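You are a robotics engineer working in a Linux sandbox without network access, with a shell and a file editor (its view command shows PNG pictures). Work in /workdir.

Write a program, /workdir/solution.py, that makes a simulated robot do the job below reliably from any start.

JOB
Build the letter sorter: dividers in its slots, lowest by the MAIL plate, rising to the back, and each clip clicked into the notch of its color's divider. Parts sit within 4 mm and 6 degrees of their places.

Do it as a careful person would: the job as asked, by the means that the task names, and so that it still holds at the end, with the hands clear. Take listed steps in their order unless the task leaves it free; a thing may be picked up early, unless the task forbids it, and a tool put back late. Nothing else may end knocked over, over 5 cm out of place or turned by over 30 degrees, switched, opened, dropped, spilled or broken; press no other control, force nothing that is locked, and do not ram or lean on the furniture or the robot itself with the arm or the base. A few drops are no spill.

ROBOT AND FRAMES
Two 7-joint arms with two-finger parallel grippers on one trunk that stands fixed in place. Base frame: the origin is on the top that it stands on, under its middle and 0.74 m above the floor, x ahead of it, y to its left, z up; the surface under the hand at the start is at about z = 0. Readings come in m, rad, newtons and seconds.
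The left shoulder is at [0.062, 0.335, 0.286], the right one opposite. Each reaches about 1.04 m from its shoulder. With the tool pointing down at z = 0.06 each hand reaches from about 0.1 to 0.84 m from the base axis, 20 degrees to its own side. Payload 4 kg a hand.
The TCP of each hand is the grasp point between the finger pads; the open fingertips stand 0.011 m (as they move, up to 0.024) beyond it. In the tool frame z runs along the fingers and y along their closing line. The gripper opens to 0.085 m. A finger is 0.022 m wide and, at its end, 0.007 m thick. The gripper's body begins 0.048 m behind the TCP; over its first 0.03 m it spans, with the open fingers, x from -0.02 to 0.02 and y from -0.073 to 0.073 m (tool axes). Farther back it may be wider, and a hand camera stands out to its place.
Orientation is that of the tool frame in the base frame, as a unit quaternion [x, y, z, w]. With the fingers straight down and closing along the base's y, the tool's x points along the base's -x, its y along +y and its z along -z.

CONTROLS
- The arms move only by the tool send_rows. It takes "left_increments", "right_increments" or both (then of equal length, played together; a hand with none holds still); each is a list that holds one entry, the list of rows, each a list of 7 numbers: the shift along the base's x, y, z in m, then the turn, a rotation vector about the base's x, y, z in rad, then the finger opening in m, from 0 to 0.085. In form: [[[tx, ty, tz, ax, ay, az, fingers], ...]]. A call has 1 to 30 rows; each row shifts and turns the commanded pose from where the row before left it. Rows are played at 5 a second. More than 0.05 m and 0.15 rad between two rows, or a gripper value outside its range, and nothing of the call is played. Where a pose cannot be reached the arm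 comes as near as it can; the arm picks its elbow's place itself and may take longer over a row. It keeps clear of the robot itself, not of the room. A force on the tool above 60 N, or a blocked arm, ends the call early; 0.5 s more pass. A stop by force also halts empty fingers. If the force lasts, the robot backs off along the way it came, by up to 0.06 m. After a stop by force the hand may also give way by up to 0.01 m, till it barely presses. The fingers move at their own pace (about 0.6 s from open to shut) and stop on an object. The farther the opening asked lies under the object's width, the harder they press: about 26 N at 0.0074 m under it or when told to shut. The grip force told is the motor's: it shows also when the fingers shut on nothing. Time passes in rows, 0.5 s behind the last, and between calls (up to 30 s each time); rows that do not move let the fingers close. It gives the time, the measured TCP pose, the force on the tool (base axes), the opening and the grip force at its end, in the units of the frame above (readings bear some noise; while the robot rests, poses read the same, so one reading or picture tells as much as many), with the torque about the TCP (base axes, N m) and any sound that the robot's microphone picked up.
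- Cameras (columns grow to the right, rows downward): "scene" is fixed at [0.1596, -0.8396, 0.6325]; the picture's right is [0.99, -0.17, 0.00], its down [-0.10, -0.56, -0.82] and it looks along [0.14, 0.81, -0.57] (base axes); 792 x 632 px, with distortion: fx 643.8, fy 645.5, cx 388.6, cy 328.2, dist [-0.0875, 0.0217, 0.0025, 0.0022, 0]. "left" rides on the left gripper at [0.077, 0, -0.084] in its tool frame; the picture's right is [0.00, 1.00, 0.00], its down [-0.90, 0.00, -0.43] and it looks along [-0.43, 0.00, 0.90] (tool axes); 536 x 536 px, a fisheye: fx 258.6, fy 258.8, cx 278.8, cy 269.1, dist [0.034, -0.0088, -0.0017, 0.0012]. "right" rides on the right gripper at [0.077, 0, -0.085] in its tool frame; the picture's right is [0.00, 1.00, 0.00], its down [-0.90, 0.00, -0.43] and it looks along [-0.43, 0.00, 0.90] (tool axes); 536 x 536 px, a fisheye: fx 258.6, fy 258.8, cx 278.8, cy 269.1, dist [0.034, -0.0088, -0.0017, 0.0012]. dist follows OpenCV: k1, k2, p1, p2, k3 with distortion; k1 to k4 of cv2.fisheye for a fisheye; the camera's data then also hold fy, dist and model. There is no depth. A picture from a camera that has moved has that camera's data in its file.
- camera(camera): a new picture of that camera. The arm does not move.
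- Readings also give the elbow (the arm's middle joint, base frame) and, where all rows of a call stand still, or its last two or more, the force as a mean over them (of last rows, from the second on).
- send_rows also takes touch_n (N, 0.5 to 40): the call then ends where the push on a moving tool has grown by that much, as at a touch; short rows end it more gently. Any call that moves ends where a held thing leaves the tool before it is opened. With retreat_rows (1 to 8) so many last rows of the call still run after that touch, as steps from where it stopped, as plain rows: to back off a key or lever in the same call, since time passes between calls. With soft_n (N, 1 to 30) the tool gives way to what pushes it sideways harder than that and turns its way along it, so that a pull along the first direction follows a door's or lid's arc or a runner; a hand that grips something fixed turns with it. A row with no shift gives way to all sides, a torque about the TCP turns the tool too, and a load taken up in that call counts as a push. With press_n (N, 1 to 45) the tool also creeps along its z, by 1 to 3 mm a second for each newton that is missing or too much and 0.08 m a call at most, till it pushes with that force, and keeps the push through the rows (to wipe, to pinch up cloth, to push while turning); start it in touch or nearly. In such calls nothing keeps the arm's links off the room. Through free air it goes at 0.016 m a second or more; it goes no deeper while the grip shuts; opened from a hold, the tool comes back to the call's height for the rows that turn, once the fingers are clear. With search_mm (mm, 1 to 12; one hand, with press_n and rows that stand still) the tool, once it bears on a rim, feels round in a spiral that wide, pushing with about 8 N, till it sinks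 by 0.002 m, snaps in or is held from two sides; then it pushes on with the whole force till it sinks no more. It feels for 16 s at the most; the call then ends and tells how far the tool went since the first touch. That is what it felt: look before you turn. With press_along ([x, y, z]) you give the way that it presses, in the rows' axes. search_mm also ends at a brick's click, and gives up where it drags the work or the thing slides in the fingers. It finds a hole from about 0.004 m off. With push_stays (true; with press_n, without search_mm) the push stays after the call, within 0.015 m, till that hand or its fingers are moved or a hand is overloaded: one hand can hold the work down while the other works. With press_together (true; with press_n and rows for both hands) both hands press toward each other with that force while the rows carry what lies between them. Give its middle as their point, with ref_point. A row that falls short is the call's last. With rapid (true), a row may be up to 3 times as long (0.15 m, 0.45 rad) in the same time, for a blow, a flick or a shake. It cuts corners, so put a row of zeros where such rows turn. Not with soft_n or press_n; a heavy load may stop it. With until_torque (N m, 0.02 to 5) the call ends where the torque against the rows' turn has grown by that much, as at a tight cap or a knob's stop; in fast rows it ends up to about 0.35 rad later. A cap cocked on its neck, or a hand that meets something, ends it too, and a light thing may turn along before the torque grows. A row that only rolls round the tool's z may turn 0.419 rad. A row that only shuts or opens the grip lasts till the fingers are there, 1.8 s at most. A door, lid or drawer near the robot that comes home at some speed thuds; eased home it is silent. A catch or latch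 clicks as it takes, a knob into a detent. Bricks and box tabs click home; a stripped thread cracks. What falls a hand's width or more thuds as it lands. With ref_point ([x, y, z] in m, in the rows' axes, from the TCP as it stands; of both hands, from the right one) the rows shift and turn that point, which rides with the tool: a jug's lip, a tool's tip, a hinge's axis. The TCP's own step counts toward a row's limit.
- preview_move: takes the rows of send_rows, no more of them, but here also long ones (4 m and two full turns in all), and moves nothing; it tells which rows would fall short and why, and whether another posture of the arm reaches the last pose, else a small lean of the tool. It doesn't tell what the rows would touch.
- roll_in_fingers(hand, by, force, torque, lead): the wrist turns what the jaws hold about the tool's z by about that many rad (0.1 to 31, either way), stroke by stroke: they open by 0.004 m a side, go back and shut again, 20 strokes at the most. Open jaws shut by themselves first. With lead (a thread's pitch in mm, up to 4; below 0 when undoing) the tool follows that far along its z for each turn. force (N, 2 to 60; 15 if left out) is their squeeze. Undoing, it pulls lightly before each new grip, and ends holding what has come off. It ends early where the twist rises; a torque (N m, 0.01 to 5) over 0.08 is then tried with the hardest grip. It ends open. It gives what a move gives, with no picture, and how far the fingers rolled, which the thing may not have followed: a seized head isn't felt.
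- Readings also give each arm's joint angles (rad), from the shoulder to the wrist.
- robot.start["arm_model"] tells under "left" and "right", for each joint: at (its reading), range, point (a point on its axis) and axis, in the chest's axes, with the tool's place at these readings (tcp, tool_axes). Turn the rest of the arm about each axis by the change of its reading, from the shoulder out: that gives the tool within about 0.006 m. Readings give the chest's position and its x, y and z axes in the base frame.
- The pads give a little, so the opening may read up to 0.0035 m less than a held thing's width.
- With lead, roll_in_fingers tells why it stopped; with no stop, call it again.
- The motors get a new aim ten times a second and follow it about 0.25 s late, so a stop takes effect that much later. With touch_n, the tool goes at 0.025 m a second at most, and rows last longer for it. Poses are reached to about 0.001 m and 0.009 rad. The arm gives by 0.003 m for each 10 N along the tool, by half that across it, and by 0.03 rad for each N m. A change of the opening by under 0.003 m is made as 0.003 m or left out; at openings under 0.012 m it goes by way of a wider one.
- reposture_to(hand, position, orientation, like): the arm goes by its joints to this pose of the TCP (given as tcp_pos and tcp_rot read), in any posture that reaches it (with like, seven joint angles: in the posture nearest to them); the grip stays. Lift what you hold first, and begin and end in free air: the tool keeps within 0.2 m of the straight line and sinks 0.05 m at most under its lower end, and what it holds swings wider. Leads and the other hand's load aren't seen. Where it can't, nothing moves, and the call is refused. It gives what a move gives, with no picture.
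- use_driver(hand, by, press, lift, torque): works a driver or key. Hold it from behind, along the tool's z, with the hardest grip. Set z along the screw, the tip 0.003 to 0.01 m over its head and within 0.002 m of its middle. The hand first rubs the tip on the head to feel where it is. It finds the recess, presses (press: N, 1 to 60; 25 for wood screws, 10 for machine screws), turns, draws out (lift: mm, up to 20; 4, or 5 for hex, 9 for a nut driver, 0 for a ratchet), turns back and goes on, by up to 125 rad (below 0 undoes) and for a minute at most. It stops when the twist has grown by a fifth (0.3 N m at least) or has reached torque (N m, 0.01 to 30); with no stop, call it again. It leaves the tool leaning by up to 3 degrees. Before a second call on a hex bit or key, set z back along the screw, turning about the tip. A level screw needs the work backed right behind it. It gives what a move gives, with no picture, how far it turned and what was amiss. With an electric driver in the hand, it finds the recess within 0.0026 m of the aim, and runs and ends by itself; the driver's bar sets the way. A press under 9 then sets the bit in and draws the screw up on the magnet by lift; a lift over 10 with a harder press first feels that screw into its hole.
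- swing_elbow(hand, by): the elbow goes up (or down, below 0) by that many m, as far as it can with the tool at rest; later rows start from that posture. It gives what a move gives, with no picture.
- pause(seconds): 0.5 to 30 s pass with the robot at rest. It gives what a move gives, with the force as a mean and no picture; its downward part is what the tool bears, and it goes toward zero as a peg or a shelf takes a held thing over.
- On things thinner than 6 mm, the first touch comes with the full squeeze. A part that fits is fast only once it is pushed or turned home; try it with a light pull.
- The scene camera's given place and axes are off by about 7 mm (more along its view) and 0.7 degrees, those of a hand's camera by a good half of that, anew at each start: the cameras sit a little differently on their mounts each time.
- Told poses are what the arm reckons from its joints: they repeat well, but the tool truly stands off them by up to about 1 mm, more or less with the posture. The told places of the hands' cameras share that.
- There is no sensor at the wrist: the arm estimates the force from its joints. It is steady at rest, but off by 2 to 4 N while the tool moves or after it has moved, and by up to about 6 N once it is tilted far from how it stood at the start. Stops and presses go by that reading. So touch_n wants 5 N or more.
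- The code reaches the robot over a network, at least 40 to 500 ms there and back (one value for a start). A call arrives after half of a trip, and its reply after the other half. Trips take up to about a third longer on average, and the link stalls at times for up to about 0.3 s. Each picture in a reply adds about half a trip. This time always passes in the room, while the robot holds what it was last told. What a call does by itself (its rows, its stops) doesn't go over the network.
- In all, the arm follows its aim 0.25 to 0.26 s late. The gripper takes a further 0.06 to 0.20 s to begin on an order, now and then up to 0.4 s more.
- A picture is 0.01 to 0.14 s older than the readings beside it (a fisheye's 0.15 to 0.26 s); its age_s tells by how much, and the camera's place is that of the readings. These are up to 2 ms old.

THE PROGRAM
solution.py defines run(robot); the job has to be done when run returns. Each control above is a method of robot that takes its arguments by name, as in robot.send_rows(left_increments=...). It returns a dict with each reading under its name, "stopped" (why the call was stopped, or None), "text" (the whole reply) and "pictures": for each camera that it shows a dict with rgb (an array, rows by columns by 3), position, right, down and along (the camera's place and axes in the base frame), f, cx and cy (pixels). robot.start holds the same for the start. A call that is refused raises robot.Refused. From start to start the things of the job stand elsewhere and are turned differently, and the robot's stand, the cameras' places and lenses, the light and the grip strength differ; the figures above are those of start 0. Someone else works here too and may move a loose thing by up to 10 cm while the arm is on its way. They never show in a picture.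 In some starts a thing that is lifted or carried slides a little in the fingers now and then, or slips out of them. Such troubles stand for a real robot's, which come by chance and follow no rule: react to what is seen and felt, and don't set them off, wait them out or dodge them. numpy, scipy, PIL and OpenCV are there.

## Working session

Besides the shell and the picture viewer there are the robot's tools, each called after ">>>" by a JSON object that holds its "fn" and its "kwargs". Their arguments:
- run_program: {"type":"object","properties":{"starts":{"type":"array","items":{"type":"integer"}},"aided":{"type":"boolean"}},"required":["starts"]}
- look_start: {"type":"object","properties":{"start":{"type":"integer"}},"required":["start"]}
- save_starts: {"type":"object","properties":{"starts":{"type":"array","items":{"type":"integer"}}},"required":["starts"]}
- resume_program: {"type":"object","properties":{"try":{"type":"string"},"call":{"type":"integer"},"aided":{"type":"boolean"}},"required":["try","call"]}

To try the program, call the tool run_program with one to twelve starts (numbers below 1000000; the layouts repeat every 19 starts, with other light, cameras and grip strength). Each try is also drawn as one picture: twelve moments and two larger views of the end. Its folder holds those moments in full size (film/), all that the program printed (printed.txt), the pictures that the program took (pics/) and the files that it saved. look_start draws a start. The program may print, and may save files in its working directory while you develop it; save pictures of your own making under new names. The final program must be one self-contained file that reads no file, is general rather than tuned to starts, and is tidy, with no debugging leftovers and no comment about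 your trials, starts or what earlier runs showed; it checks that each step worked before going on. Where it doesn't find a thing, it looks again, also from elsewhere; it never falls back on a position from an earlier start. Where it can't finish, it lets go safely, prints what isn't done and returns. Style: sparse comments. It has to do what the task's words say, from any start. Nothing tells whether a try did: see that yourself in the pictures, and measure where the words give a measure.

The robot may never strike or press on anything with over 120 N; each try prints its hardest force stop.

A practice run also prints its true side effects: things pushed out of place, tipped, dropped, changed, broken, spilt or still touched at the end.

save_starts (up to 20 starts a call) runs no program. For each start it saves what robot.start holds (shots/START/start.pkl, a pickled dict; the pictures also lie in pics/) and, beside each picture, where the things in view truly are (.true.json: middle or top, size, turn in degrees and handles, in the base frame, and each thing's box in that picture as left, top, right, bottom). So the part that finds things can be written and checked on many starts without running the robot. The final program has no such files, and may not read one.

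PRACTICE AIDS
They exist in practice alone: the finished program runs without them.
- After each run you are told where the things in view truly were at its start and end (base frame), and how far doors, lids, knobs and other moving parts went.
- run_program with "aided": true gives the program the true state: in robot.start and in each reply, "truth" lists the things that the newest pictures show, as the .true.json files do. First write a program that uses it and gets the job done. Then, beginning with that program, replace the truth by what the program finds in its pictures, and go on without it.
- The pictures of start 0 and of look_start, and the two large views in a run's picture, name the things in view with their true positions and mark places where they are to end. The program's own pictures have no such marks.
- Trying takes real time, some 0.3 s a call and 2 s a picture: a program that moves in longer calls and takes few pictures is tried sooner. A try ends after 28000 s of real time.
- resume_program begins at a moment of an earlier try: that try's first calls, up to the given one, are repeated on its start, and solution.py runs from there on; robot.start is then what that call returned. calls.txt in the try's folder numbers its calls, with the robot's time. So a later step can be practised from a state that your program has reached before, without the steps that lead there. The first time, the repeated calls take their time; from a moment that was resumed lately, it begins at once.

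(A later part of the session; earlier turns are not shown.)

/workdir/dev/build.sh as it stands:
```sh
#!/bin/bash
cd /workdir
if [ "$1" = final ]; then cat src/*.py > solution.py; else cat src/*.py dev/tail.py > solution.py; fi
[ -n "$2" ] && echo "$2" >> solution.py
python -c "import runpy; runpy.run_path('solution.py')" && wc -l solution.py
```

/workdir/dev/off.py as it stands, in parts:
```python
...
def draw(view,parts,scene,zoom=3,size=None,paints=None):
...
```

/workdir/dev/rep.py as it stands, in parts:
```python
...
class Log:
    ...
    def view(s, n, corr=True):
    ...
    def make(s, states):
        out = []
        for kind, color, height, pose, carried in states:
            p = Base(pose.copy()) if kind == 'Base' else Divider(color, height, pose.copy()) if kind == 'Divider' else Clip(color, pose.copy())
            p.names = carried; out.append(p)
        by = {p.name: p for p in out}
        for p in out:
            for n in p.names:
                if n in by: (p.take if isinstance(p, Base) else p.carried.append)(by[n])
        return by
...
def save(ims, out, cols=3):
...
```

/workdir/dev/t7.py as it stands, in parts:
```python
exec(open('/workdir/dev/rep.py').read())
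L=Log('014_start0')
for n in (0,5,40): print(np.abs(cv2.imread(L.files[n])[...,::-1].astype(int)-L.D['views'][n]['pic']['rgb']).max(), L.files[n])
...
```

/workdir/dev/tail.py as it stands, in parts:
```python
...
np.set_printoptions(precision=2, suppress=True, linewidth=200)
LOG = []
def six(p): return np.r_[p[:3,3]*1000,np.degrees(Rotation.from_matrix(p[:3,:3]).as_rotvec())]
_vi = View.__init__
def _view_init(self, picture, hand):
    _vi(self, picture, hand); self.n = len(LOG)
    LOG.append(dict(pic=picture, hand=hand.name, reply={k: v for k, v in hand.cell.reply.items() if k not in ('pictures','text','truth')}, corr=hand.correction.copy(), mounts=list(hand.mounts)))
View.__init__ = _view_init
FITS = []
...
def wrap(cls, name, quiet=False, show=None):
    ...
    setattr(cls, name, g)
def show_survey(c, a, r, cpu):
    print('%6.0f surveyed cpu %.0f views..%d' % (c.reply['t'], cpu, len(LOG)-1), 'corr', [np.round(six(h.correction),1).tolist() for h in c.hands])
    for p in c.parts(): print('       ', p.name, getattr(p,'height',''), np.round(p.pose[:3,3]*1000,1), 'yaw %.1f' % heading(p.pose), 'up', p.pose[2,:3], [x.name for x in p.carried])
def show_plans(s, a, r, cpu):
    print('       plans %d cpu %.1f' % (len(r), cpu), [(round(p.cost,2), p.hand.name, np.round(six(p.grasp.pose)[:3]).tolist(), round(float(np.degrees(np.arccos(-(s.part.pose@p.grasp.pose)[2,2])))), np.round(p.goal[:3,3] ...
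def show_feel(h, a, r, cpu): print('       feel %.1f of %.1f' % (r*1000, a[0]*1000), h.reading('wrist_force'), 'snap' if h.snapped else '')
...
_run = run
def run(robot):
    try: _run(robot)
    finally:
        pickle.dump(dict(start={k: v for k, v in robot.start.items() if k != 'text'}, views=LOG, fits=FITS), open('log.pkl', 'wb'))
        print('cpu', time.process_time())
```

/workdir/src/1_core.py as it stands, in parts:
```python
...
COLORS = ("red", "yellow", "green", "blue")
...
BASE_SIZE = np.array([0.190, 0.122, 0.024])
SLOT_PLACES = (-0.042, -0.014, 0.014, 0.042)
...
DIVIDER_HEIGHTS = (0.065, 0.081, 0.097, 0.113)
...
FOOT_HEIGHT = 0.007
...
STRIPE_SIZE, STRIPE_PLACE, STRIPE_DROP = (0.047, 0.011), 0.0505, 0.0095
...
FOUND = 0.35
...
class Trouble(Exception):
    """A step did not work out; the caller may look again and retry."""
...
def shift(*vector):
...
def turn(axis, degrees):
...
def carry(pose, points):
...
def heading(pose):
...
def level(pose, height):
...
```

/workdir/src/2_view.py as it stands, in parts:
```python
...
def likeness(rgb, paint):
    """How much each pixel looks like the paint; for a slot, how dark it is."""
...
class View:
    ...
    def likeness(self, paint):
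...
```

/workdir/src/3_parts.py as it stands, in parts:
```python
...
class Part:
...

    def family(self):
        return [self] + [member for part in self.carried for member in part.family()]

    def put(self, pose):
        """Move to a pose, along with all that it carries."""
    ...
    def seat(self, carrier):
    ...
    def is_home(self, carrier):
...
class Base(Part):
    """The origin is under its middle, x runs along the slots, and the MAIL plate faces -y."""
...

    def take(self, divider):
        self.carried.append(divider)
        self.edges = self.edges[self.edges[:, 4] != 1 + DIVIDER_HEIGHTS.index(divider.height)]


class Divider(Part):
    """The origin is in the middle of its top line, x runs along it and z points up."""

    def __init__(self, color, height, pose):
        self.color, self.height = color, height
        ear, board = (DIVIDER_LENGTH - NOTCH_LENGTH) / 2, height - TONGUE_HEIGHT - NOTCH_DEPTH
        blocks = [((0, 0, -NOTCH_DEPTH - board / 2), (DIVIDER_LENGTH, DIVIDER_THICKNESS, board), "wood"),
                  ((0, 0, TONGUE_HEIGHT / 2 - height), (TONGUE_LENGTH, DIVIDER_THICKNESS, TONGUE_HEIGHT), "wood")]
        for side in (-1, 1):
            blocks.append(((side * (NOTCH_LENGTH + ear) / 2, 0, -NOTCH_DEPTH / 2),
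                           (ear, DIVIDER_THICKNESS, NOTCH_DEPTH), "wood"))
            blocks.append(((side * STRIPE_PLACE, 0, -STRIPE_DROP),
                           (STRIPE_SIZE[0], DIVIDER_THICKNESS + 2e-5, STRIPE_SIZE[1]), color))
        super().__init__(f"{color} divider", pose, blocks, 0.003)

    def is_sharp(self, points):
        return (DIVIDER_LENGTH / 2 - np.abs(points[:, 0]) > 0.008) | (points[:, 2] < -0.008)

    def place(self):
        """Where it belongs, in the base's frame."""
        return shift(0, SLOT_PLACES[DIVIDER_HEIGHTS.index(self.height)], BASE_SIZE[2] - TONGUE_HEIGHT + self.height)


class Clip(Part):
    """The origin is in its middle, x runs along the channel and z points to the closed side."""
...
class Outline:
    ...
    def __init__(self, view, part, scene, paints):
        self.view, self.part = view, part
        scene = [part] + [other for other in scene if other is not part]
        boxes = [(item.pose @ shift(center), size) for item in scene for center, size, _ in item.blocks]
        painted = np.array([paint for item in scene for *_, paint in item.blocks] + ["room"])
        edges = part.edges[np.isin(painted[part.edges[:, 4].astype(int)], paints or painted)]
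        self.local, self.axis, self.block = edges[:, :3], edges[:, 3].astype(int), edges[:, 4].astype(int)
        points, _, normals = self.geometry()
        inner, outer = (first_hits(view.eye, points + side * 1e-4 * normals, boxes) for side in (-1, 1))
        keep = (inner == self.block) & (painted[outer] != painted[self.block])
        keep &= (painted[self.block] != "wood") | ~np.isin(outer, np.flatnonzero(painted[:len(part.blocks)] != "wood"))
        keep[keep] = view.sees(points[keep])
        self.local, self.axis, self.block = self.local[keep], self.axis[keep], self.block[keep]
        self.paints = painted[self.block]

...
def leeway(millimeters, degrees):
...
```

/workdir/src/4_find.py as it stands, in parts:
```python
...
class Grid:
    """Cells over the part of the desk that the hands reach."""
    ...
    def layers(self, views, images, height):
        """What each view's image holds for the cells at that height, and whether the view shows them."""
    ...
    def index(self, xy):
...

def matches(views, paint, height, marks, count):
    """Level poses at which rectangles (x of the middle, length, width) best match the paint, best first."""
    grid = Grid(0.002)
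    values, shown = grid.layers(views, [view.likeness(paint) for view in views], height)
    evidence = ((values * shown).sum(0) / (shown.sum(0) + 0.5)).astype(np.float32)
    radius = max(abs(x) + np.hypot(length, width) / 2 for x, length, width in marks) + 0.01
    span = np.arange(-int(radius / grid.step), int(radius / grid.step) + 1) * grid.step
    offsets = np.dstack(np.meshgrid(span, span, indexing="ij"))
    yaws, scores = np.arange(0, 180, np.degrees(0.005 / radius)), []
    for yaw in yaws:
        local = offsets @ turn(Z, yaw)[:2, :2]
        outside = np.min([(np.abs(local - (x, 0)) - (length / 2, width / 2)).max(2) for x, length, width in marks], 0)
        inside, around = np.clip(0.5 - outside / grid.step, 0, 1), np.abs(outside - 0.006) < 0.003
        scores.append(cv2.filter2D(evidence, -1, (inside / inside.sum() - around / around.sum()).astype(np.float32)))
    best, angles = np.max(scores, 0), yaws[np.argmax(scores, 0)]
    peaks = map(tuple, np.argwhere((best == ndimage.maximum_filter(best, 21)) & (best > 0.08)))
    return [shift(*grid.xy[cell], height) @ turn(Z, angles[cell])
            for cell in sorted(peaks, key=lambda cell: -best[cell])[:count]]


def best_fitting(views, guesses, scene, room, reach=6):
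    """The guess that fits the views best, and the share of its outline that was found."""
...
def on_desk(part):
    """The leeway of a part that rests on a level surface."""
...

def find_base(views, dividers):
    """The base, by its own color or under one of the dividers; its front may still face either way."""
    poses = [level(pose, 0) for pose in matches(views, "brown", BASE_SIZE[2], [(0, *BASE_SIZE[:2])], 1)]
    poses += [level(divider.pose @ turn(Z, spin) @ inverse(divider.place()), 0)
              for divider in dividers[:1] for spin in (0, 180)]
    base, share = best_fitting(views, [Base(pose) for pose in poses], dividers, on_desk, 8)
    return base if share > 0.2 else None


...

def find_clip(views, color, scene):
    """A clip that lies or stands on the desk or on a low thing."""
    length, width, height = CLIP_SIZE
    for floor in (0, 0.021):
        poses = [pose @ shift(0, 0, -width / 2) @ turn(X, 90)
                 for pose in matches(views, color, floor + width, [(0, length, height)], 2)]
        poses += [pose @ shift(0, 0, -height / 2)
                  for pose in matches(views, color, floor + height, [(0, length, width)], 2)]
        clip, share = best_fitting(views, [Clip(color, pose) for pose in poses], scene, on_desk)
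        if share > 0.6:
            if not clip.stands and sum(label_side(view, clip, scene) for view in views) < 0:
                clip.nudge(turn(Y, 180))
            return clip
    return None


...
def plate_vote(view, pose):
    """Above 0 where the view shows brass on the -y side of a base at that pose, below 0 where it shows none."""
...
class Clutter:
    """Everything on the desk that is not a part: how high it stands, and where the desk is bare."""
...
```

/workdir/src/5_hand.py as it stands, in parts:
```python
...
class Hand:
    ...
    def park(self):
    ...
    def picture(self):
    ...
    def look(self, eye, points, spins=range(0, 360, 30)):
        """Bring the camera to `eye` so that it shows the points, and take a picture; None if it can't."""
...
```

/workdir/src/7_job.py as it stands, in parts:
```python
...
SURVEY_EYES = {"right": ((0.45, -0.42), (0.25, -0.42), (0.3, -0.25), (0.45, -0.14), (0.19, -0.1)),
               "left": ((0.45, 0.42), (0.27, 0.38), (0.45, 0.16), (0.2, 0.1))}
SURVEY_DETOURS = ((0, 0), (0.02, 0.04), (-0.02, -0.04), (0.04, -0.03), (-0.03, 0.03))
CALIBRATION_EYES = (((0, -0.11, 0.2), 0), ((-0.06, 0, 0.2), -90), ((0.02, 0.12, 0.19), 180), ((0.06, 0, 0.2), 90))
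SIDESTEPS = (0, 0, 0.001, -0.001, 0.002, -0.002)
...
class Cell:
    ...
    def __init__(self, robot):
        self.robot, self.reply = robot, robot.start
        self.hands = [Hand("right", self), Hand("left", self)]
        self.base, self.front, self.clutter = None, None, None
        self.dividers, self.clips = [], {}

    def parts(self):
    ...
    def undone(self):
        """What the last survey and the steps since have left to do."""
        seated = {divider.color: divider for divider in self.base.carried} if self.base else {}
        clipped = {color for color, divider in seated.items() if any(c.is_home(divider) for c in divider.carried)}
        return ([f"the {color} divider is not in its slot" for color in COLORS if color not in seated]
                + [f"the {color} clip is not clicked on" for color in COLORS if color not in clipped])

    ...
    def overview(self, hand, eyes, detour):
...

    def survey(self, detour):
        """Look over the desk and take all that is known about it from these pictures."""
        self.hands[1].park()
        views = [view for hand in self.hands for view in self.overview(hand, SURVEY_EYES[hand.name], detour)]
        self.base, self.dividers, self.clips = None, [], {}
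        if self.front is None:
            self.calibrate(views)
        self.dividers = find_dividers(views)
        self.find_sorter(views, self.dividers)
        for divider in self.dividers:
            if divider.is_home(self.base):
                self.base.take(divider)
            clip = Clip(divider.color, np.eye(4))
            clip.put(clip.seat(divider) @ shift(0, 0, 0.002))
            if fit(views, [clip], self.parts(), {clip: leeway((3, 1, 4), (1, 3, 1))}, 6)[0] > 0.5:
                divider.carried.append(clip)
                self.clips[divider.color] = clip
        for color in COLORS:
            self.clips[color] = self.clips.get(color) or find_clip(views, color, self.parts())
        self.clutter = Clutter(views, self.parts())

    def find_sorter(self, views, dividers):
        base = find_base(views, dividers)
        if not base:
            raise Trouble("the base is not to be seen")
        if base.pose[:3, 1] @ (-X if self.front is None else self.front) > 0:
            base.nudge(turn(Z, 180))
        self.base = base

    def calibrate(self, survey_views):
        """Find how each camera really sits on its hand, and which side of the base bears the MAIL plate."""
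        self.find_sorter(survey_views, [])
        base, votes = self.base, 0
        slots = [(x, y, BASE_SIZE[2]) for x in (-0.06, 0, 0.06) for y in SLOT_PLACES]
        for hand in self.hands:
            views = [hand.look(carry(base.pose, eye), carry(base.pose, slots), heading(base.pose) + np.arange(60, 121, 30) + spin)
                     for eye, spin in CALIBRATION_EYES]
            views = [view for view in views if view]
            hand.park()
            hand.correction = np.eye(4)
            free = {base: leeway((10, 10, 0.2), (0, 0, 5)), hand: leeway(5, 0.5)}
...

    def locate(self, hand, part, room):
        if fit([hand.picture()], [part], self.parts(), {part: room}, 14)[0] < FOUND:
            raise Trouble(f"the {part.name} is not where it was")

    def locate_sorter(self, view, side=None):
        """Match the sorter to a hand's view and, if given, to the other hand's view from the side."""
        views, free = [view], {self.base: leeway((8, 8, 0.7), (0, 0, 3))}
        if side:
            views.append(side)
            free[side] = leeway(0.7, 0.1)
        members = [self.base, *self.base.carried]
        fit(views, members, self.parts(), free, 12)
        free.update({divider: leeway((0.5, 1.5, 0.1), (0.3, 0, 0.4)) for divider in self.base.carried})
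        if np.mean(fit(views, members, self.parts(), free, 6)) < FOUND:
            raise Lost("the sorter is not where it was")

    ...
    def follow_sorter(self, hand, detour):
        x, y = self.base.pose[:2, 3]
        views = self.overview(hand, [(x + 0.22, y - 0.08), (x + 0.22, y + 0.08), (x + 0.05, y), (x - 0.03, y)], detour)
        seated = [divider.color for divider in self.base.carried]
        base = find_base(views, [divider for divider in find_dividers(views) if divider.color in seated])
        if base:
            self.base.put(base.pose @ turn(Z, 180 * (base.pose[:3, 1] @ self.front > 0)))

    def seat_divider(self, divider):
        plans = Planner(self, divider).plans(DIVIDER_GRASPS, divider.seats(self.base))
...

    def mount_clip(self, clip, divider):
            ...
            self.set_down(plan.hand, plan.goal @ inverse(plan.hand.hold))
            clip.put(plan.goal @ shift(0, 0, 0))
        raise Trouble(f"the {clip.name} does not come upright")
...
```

View /workdir/tmp/a.png

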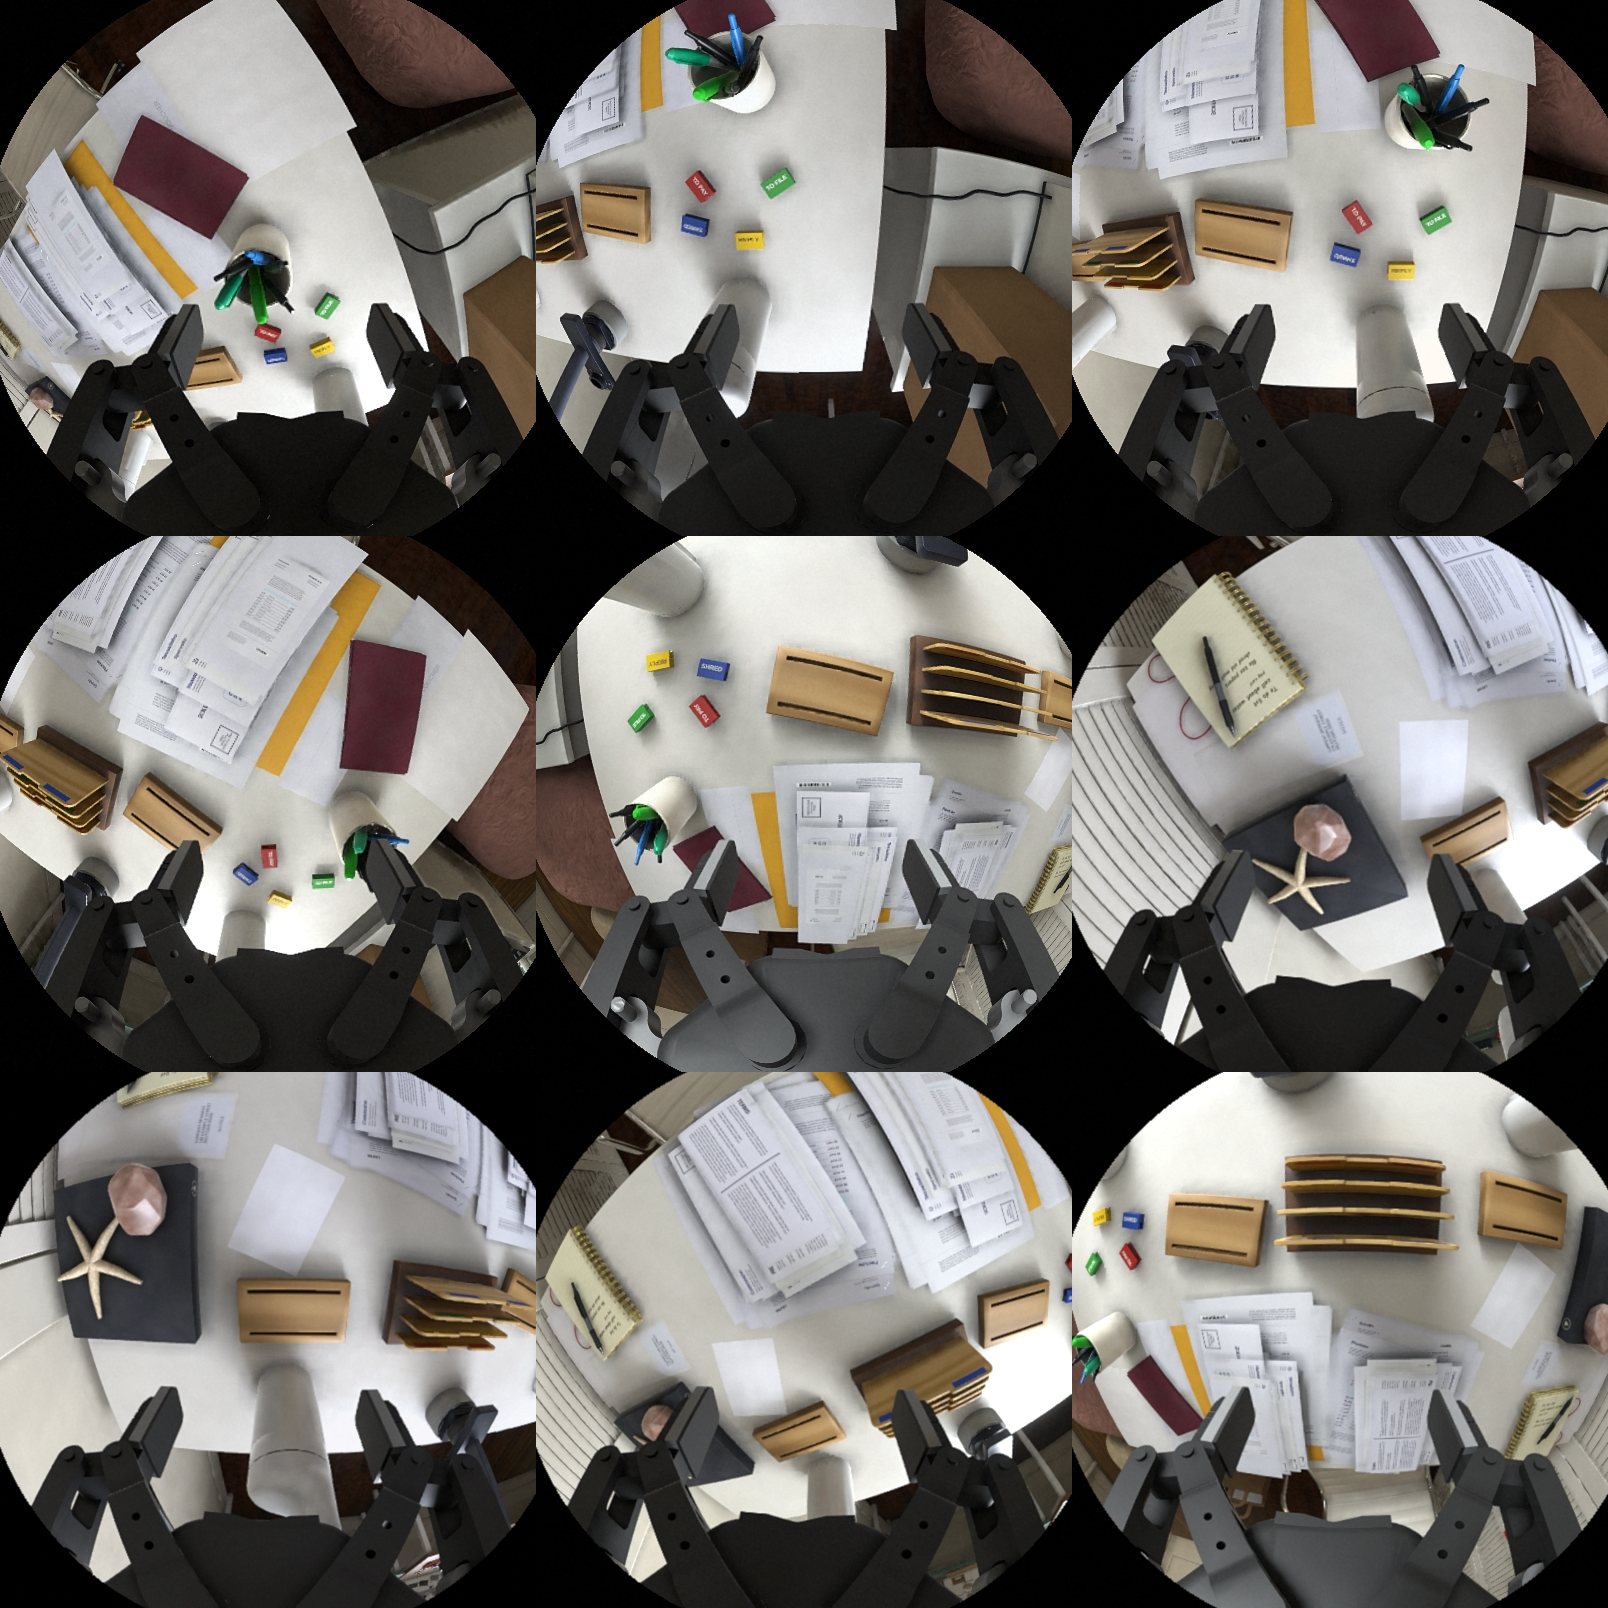

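```bash
cd /workdir; mkdir -p bak; cp -r src bak/src_014; python - <<'EOF'
import re
p='src/4_find.py'; s=open(p).read()
a=s.index('def find_base('); b=s.index('def find_clip(')
s=s[:a]+'''def find_sorter(views, base, front):
    """Move the base, with all that it carries, to where it fits best; `front` is the way its plate roughly faces."""
    peaks = [level(pose, 0) for pose in matches(views, "brown", BASE_SIZE[2], [(0, *BASE_SIZE[:2])], 2)]
    members, results = [base, *base.carried], []
    for pose in [base.pose] + [peak @ shift(0, aside, 0) for peak in peaks for aside in (0, -0.014, 0.014)]:
        base.put(level(pose, 0) @ turn(Z, 180 * (pose[:3, 1] @ front > 0)))
        results.append((np.mean(fit(views, members, base.family(), {base: on_desk(base)}, 8)), base.pose))
        if results[-1][0] > 0.65:
            break
    share, pose = max(results, key=lambda result: result[0])
    base.put(pose)
    if share < FOUND:
        raise Trouble("the base is not to be seen")


def find_dividers(views, base):
    """The dividers that stand upright outside the base; each height is given to one color only."""
    colors = [color for color in COLORS if color not in [divider.color for divider in base.carried]]
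    heights = [height for height in DIVIDER_HEIGHTS if height not in [divider.height for divider in base.carried]]
    stripes = [(side * STRIPE_PLACE, STRIPE_SIZE[0], 0.005) for side in (-1, 1)]
    room = leeway((10, 10, 1), (0.3, 0.5, 5))
    options = {}
    for color, height in itertools.product(colors, heights):
        guesses = [Divider(color, height, pose @ shift(0, 0, STRIPE_DROP))
                   for pose in matches(views, color, FOOT_HEIGHT + height - STRIPE_DROP, stripes, 1)]
        options[color, height] = best_fitting(views, guesses, base.family(), lambda _: room)
    order = max(itertools.permutations(colors), key=lambda row: sum(options[key][1] ** 2 for key in zip(row, heights)))
    found = [options[key][0] for key in zip(order, heights) if options[key][0]]
    return [divider for divider in found if fit(views, [divider], base.family() + found, {divider: room}, 4)[0] > FOUND]


'''+s[b:]
open(p,'w').write(s)

p='src/3_parts.py'; s=open(p).read()
a=s.index('    def take(self, divider):'); b=s.index('class Divider(Part)')
s=s[:a]+'''    def shown_edges(self):
        return self.edges[~np.isin(self.edges[:, 4], [1 + DIVIDER_HEIGHTS.index(d.height) for d in self.carried])]


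'''+s[b:]
s=s.replace('''    def family(self):''','''    def shown_edges(self):
        return self.edges

    def family(self):''')
s=s.replace('''        edges = part.edges[np.isin(painted[part.edges[:, 4].astype(int)], paints or painted)]
''','''        edges = part.shown_edges()
        edges = edges[np.isin(painted[edges[:, 4].astype(int)], paints or painted)]
''')
open(p,'w').write(s)

p='src/7_job.py'; s=open(p).read()
s=s.replace("CALIBRATION_EYES = (((0, -0.11, 0.2), 0), ((-0.06, 0, 0.2), -90), ((0.02, 0.12, 0.19), 180), ((0.06, 0, 0.2), 90))",
"CALIBRATION_EYES = (((0, -0.08), 90), ((-0.07, 0), 0), ((0.02, 0.11), 270), ((0.07, 0), 180))")
s=s.replace("self.base, self.front, self.clutter = None, None, None","self.base, self.front, self.clutter = Base(shift(0, 0, 0)), None, None")
s=s.replace("seated = {divider.color: divider for divider in self.base.carried} if self.base else {}","seated = {divider.color: divider for divider in self.base.carried}")
a=s.index('    def survey(self'); b=s.index('    def locate(self')
s=s[:a]+'''    def survey(self, detour):
        """Look over the desk, check what is built and find the parts that are still loose."""
        self.hands[1].park()
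        views = [view for hand in self.hands for view in self.overview(hand, SURVEY_EYES[hand.name], detour)]
        if self.front is None:
            self.calibrate(views)
        base = self.base
        find_sorter(views, base, self.front)
        self.check_dividers(views)
        self.dividers = sorted(base.carried + find_dividers(views, base), key=lambda divider: divider.height)
        self.check_clips(views)
        for color in COLORS:
            self.clips[color] = self.clips.get(color) or find_clip(views, color, self.parts())
        self.clutter = Clutter(views, self.parts())

    def check_dividers(self, views):
        """Keep in the base those dividers that the views show in their slots."""
        base = self.base
        for divider in sorted(self.dividers, key=lambda divider: divider not in base.carried):
            placed_there = divider in base.carried
            divider.put(divider.seat(base))
            share = fit(views, [divider], base.family(), {divider: leeway((1, 1.5, 2), (0.3, 0.5, 0.4))}, 6)[0]
            if placed_there:
                base.carried.remove(divider)
            if divider.is_home(base) and share > (FOUND if placed_there else 0.6):
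                base.carried.append(divider)

    def check_clips(self, views):
        """Note the clips that the views show on their dividers."""
        self.clips = {}
        for divider in self.base.carried:
            clip = Clip(divider.color, np.eye(4))
            clip.put(clip.seat(divider) @ shift(0, 0, 0.002))
            share = fit(views, [clip], self.base.family(), {clip: leeway((3, 1, 4), (1, 3, 1))}, 6)[0]
            divider.carried = [clip] if share > 0.5 else []
            self.clips.update({divider.color: clip for clip in divider.carried})

    def calibrate(self, survey_views):
        """Find how each camera really sits on its hand, and which side of the base bears the MAIL plate."""
        base, votes = self.base, 0
        find_sorter(survey_views, base, -X)
        slots = carry(base.pose, [(x, y, BASE_SIZE[2]) for x in (-0.06, 0, 0.06) for y in SLOT_PLACES])
        for hand in self.hands:
            views = [hand.look(carry(base.pose, (*eye, 0.245)), slots, heading(base.pose) + spin + np.r_[-30, 0, 30])
                     for eye, spin in CALIBRATION_EYES]
            views = [view for view in views if view]
            hand.park()
            hand.correction = np.eye(4)
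            free = {base: leeway((10, 10, 0.2), (0, 0, 5)), hand: leeway(5, 0.5)}
            base.put(level(base.pose, 0))
            fit(views, [base], [], free, 16)
            share = fit(views, [base], [], free | {view: leeway(0.3, 0.05) for view in views}, 4, ["slot"])[0]
            if len(views) < 2 or share < 0.7:
                raise Trouble("the base could not be measured")
            votes += sum(plate_vote(view, base.pose) - plate_vote(view, base.pose @ turn(Z, 180)) for view in views)
        if abs(votes) < 0.2:
            raise Trouble("the MAIL plate is not to be seen")
        self.front = -np.sign(votes) * base.pose[:3, 1]

'''+s[b:]
a=s.index('        seated = [divider.color for divider in self.base.carried]\n        base = find_base'); b=s.index('    def seat_divider')
s=s[:a]+'''        find_sorter(views, self.base, self.front)

'''+s[b:]
s=s.replace("self.base.take(divider)","self.base.carried.append(divider)")
s=s.replace("clip.put(plan.goal @ shift(0, 0, 0))","clip.put(plan.goal)")
open(p,'w').write(s)

p='dev/rep.py'; s=open(p).read()
s=s.replace("(p.take if isinstance(p, Base) else p.carried.append)(by[n])","p.carried.append(by[n])")
open(p,'w').write(s)
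p='dev/tail.py'; s=open(p).read()
s=s.replace("LOG.append(dict(pic=picture,","LOG.append(dict(pic={k: v for k, v in picture.items() if k != 'rgb'},")
s=s.replace("(round(p.cost,2), p.hand.name","(round(float(p.cost),2), p.hand.name")
open(p,'w').write(s)
EOF
cat > dev/t8.py <<'EOF'
exec(open('/workdir/dev/rep.py').read())
import time
L=Log('014_start0'); c=L.cell
V=[L.view(n) for n in range(55,64)]
_fit=fit
def fit(*a,**k):
    r=_fit(*a,**k); print('  ',[(p.name,round(float(s),2),np.round(p.pose[:3,3]*1000,1).tolist()) for p,s in zip(a[1],r)]); return r
for start in (shift(0.212,0.091,0)@turn(Z,-90), shift(0.28,0.02,0)@turn(Z,-80)):
    c.base=Base(start); c.front=-X
    c.dividers=[Divider(k,h,np.eye(4)) for k,h in zip(COLORS,DIVIDER_HEIGHTS)]
    for d in c.dividers: d.put(d.seat(c.base)); c.base.carried.append(d)
    t=time.time()
    find_sorter(V,c.base,c.front); c.check_dividers(V); c.check_clips(V); print([p.name for p in c.base.family()],time.time()-t)
save([draw(v,c.base.family(),c.base.family(),2.5,520) for v in V[2:]],'a.png',4)
EOF
cd dev; python t8.py
```

```text
   [('base', 0.86, [211.5, 91.9, 0.1]), ('red divider', 0.47, [169.6, 92.2, 74.2]), ('yellow divider', 0.62, [197.6, 92.1, 90.1]), ('green divider', 0.54, [225.6, 92.0, 106.1]), ('blue divider', 0.73, [253.6, 91.8, 122.1])]
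   [('base', 0.28, [524.2, -611.1, 0.1]), ('red divider', 0.02, [519.7, -652.9, 74.1]), ('yellow divider', 0.0, [522.7, -625.1, 90.1]), ('green divider', 0.01, [525.7, -597.2, 106.2]), ('blue divider', 0.01, [528.6, -569.4, 122.2])]
   [('base', 0.08, [526.6, -572.6, 0.0]), ('red divider', 0.01, [526.9, -614.6, 74.0]), ('yellow divider', 0.0, [526.7, -586.6, 90.0]), ('green divider', 0.01, [526.5, -558.6, 106.0]), ('blue divider', 0.0, [526.3, -530.6, 122.0])]
   [('base', 0.28, [524.5, -611.7, 0.1]), ('red divider', 0.01, [519.8, -653.5, 74.1]), ('yellow divider', 0.01, [522.9, -625.6, 90.1]), ('green divider', 0.01, [526.0, -597.8, 106.1]), ('blue divider', 0.0, [529.1, -570.0, 122.1])]
   [('base', 0.38, [403.6, -602.5, 0.3]), ('red divider', 0.05, [403.5, -560.6, 74.3]), ('yellow divider', 0.0, [403.6, -588.6, 90.3]), ('green divider', 0.0, [403.7, -616.6, 106.3]), ('blue divider', 0.01, [403.8, -644.6, 122.3])]
   [('base', 0.38, [403.6, -602.6, 0.3]), ('red divider', 0.05, [403.5, -560.6, 74.3]), ('yellow divider', 0.0, [403.6, -588.6, 90.3]), ('green divider', 0.0, [403.7, -616.6, 106.2]), ('blue divider', 0.01, [403.8, -644.7, 122.2])]
   [('base', 0.1, [398.6, -564.8, -0.0]), ('red divider', 0.02, [394.6, -523.0, 74.0]), ('yellow divider', 0.01, [397.2, -550.9, 90.0]), ('green divider', 0.0, [399.9, -578.8, 106.0]), ('blue divider', 0.0, [402.6, -606.7, 122.0])]
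   [('red divider', 0.49, [169.4, 92.0, 71.9])]
   [('yellow divider', 0.65, [197.6, 91.3, 90.7])]
   [('green divider', 0.55, [225.4, 91.8, 106.9])]
   [('blue divider', 0.7, [253.7, 92.2, 122.5])]
   [('red clip', 0.0, [169.4, 92.0, 68.4])]
   [('yellow clip', 0.0, [197.6, 91.3, 87.2])]
   [('green clip', 0.0, [225.4, 91.8, 103.4])]
   [('blue clip', 0.01, [253.7, 92.2, 119.0])]
['base', 'red divider', 'yellow divider', 'green divider', 'blue divider'] 6.715638637542725
   [('base', 0.03, [269.4, 8.4, -0.1]), ('red divider', 0.24, [227.4, 6.6, 73.9]), ('yellow divider', 0.26, [255.4, 7.8, 89.9]), ('green divider', 0.02, [283.3, 9.0, 105.9]), ('blue divider', 0.01, [311.3, 10.2, 121.9])]
   [('base', 0.28, [524.2, -611.1, 0.1]), ('red divider', 0.02, [519.7, -652.9, 74.1]), ('yellow divider', 0.0, [522.7, -625.1, 90.1]), ('green divider', 0.01, [525.7, -597.2, 106.2]), ('blue divider', 0.01, [528.6, -569.4, 122.2])]
   [('base', 0.08, [526.6, -572.6, 0.0]), ('red divider', 0.01, [526.9, -614.6, 74.0]), ('yellow divider', 0.0, [526.7, -586.6, 90.0]), ('green divider', 0.01, [526.5, -558.6, 106.0]), ('blue divider', 0.0, [526.3, -530.6, 122.0])]
   [('base', 0.28, [524.5, -611.7, 0.1]), ('red divider', 0.01, [519.8, -653.5, 74.1]), ('yellow divider', 0.01, [522.9, -625.6, 90.1]), ('green divider', 0.01, [526.0, -597.8, 106.1]), ('blue divider', 0.0, [529.1, -570.0, 122.1])]
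   [('base', 0.38, [403.6, -602.5, 0.3]), ('red divider', 0.05, [403.5, -560.6, 74.3]), ('yellow divider', 0.0, [403.6, -588.6, 90.3]), ('green divider', 0.0, [403.7, -616.6, 106.3]), ('blue divider', 0.01, [403.8, -644.6, 122.3])]
   [('base', 0.38, [403.6, -602.6, 0.3]), ('red divider', 0.05, [403.5, -560.6, 74.3]), ('yellow divider', 0.0, [403.6, -588.6, 90.3]), ('green divider', 0.0, [403.7, -616.6, 106.2]), ('blue divider', 0.01, [403.8, -644.7, 122.2])]
   [('base', 0.1, [398.6, -564.8, -0.0]), ('red divider', 0.02, [394.6, -523.0, 74.0]), ('yellow divider', 0.01, [397.2, -550.9, 90.0]), ('green divider', 0.0, [399.9, -578.8, 106.0]), ('blue divider', 0.0, [402.6, -606.7, 122.0])]Traceback (most recent call last):
  File "/workdir/dev/t8.py", line 13, in <module>
    find_sorter(V,c.base,c.front); c.check_dividers(V); c.check_clips(V); print([p.name for p in c.base.family()],time.time()-t)
    ~~~~~~~~~~~^^^^^^^^^^^^^^^^^^
  File "/workdir/src/4_find.py", line 70, in find_sorter
    raise Trouble("the base is not to be seen")
Trouble: the base is not to be seen
```

View /workdir/tmp/a.png

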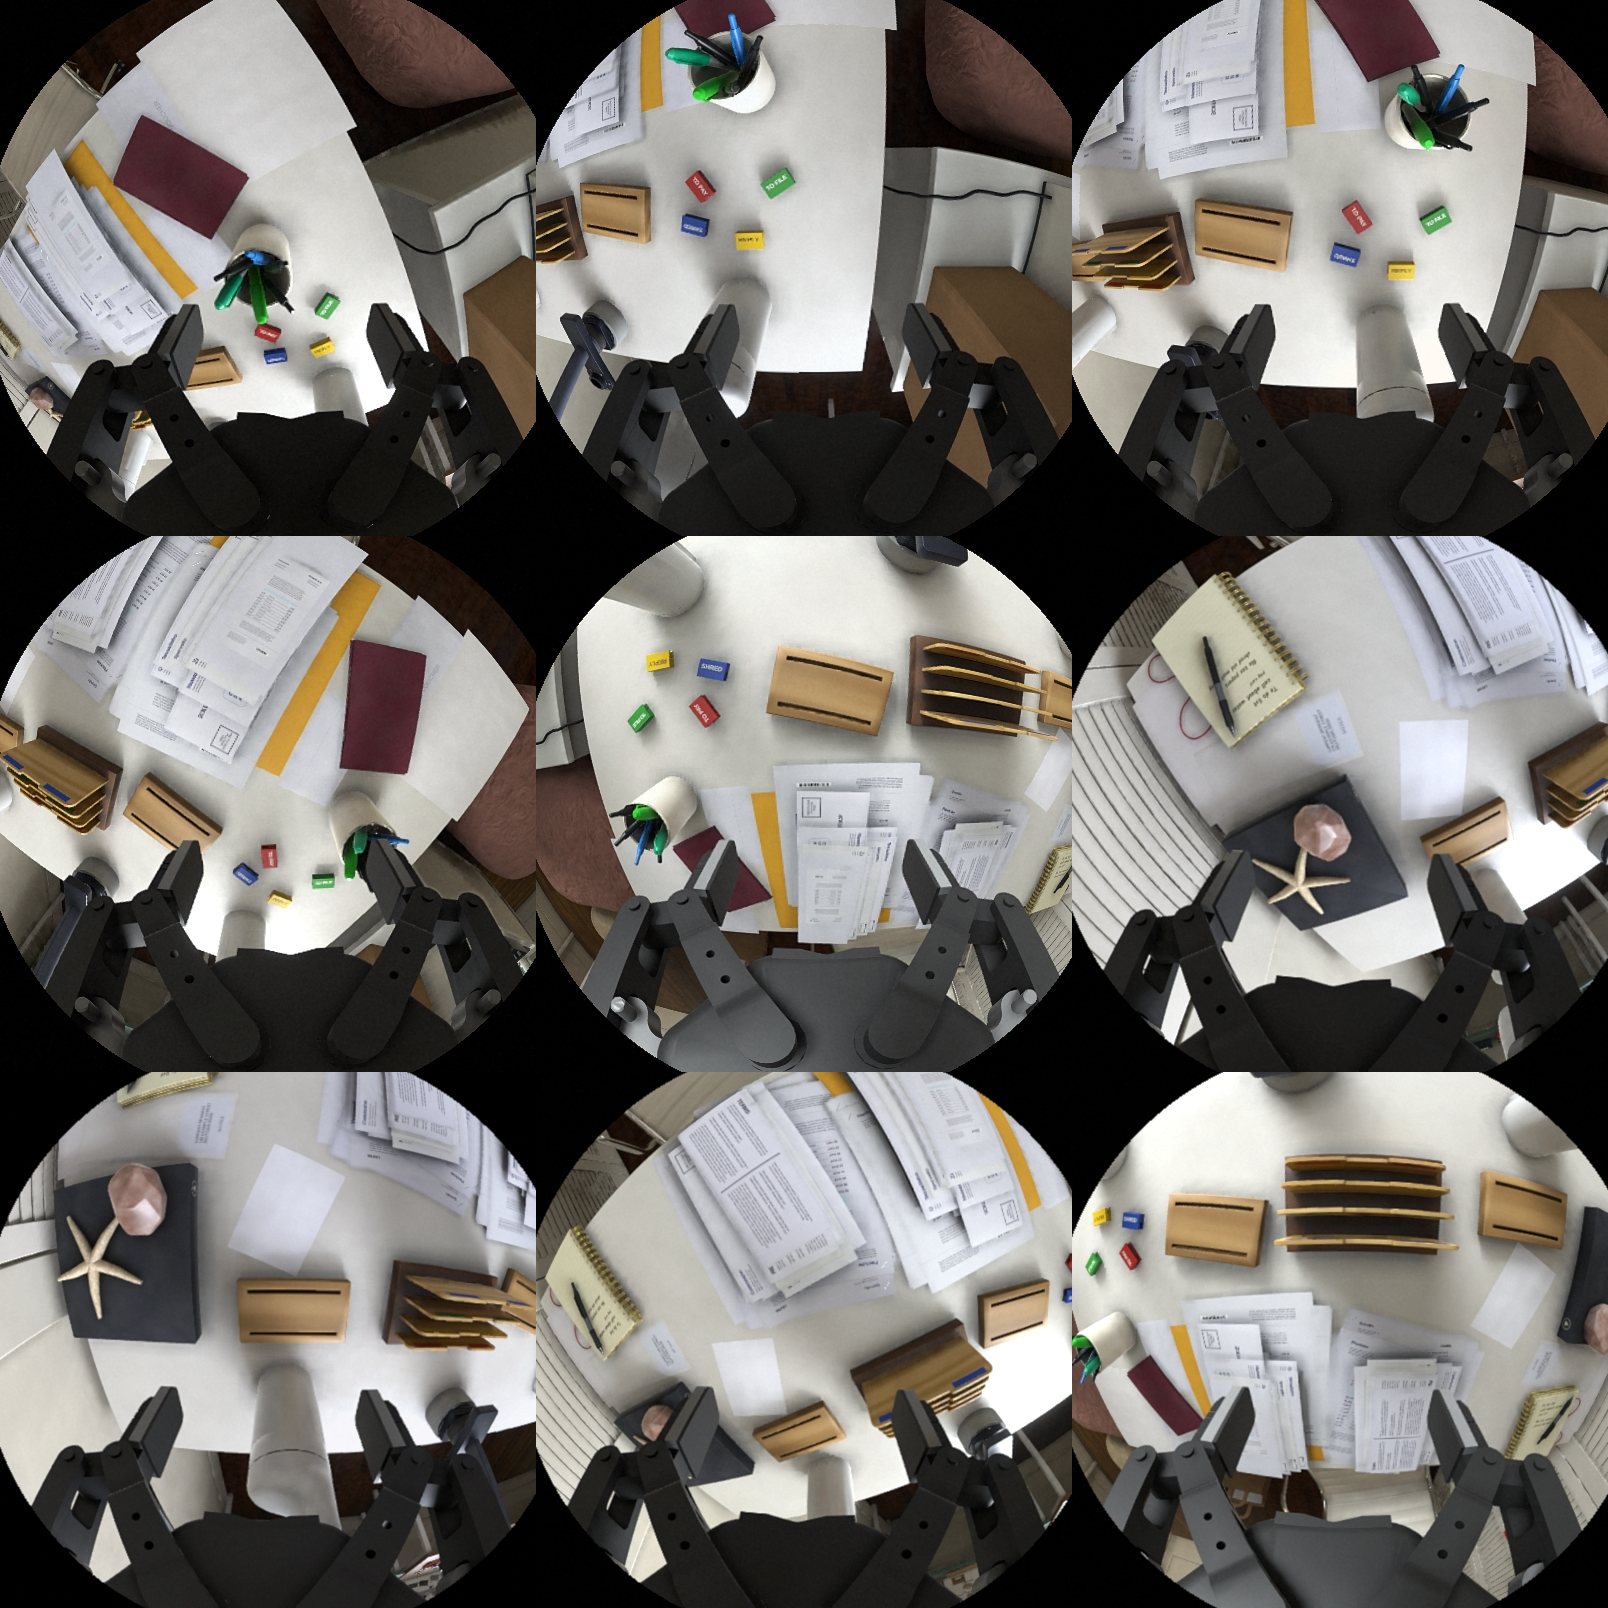

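```bash
cd /workdir; python - <<'EOF'
p='src/4_find.py'; s=open(p).read()
s=s.replace('''def matches(views, paint, height, marks, count):
    """Level poses at which rectangles (x of the middle, length, width) best match the paint, best first."""
    grid = Grid(0.002)
    values, shown = grid.layers(views, [view.likeness(paint) for view in views], height)''','''def matches(views, paints, height, marks, count):
    """Level poses at which rectangles (x of the middle, length, width) best match the paints, best first."""
    grid = Grid(0.002)
    values, shown = grid.layers(views, [sum(map(view.likeness, paints)) for view in views], height)''')
s=s.replace('matches(views, color,','matches(views, [color],')
s=s.replace('''    peaks = [level(pose, 0) for pose in matches(views, "brown", BASE_SIZE[2], [(0, *BASE_SIZE[:2])], 2)]
''','''    paints = ["brown", "wood"] if base.carried else ["brown"]
    peaks = matches(views, paints, BASE_SIZE[2], [(0, *BASE_SIZE[:2])], 3)
''')
open(p,'w').write(s)
EOF
cd dev; sed -i 's/^for start in (.*/for start in (shift(0.28,0.02,0)@turn(Z,-80),):/' t8.py; python t8.py
```

```text
   [('base', 0.03, [269.4, 8.4, -0.1]), ('red divider', 0.24, [227.4, 6.6, 73.9]), ('yellow divider', 0.26, [255.4, 7.8, 89.9]), ('green divider', 0.02, [283.3, 9.0, 105.9]), ('blue divider', 0.01, [311.3, 10.2, 121.9])]
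   [('base', 0.86, [211.5, 91.9, 0.1]), ('red divider', 0.48, [169.6, 92.2, 74.2]), ('yellow divider', 0.62, [197.6, 92.1, 90.1]), ('green divider', 0.54, [225.6, 91.9, 106.1]), ('blue divider', 0.73, [253.6, 91.8, 122.1])]
   [('base', 0.29, [239.4, 90.8, 1.1]), ('red divider', 0.42, [197.2, 90.8, 75.0]), ('yellow divider', 0.45, [225.1, 90.8, 91.1]), ('green divider', 0.42, [253.1, 90.8, 107.1]), ('blue divider', 0.02, [281.0, 90.7, 123.2])]
   [('base', 0.86, [211.5, 91.9, 0.1]), ('red divider', 0.48, [169.6, 92.2, 74.2]), ('yellow divider', 0.62, [197.6, 92.1, 90.1]), ('green divider', 0.54, [225.6, 91.9, 106.1]), ('blue divider', 0.73, [253.6, 91.8, 122.1])]
   [('base', 0.01, [239.2, -139.6, -0.2]), ('red divider', 0.09, [197.3, -136.9, 73.9]), ('yellow divider', 0.06, [225.3, -138.7, 89.8]), ('green divider', 0.1, [253.2, -140.5, 105.8]), ('blue divider', 0.09, [281.2, -142.3, 121.8])]
   [('base', 0.02, [249.1, -137.5, -0.2]), ('red divider', 0.08, [207.4, -132.2, 73.8]), ('yellow divider', 0.03, [235.2, -135.7, 89.8]), ('green divider', 0.1, [263.0, -139.2, 105.8]), ('blue divider', 0.03, [290.8, -142.7, 121.8])]
   [('base', 0.02, [229.5, -134.3, -0.1]), ('red divider', 0.04, [187.6, -131.6, 73.9]), ('yellow divider', 0.08, [215.5, -133.4, 89.9]), ('green divider', 0.04, [243.4, -135.2, 105.9]), ('blue divider', 0.12, [271.4, -137.1, 121.9])]
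   [('base', 0.02, [207.7, 309.1, -0.2]), ('red divider', 0.06, [166.2, 302.8, 73.8]), ('yellow divider', 0.03, [193.9, 307.0, 89.8]), ('green divider', 0.1, [221.6, 311.2, 105.8]), ('blue divider', 0.1, [249.2, 315.4, 121.8])]
   [('base', 0.01, [212.9, 309.2, 0.1]), ('red divider', 0.05, [171.3, 303.2, 74.1]), ('yellow divider', 0.03, [199.0, 307.2, 90.1]), ('green divider', 0.11, [226.7, 311.1, 106.1]), ('blue divider', 0.08, [254.4, 315.1, 122.1])]
   [('base', 0.04, [191.4, 306.2, 0.0]), ('red divider', 0.04, [149.7, 300.8, 74.0]), ('yellow divider', 0.05, [177.5, 304.4, 90.0]), ('green divider', 0.06, [205.2, 307.9, 106.0]), ('blue divider', 0.14, [233.0, 311.5, 122.0])]
   [('red divider', 0.48, [169.4, 92.0, 71.9])]
   [('yellow divider', 0.65, [197.5, 91.2, 90.6])]
   [('green divider', 0.57, [225.4, 91.7, 106.8])]
   [('blue divider', 0.7, [253.7, 92.2, 122.5])]
   [('red clip', 0.0, [169.4, 92.0, 68.4])]
   [('yellow clip', 0.0, [197.5, 91.2, 87.1])]
   [('green clip', 0.0, [225.3, 91.7, 103.3])]
   [('blue clip', 0.01, [253.7, 92.2, 119.0])]
['base', 'red divider', 'yellow divider', 'green divider', 'blue divider'] 11.005000829696655
```

```bash
cd /workdir; python - <<'EOF'
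p='src/4_find.py'; s=open(p).read()
s=s.replace('''        if results[-1][0] > 0.65:
            break''','''        if results[-1][0] > 0.58:
            break''').replace('''    if share < FOUND:
        raise Trouble("the base is not''','''    if share < 0.42:
        raise Trouble("the base is not''')
open(p,'w').write(s)
p='src/7_job.py'; s=open(p).read()
s=s.replace("leeway((1, 1.5, 2), (0.3, 0.5, 0.4))","leeway((0.5, 1.5, 0.1), (0.3, 0, 0.4))")
open(p,'w').write(s)
p='dev/tail.py'; s=open(p).read()
s=s.replace("LOG = []\n","""LOG = []
import builtins
TRACE = open('trace.txt', 'w') if os.path.basename(os.getcwd()) != 'workdir' else None
def print(*a):
    if a and isinstance(a[0], str) and a[0][:1].isalpha(): builtins.print(*a)
    builtins.print(*a, file=TRACE, flush=True)
""")
s=s.replace("def show_survey","""def show_calibrate(c, a, r, cpu): print('%6.0f calibrated views..%d' % (c.reply['t'], len(LOG)-1), [np.round(six(h.correction),2).tolist() for h in c.hands], c.front)
wrap(Cell, 'calibrate', False, show_calibrate)
def show_survey""")
s=s.replace("        print('cpu', time.process_time())","        print('cpu', time.process_time())")
s=s.replace("""    try: _run(robot)
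""","""    try: _run(robot)
    except Exception:
        print(traceback.format_exc()); raise
""")
open(p,'w').write(s)
EOF
dev/build.sh dev "ROUNDS=5"
```

```text
1567 solution.py
```

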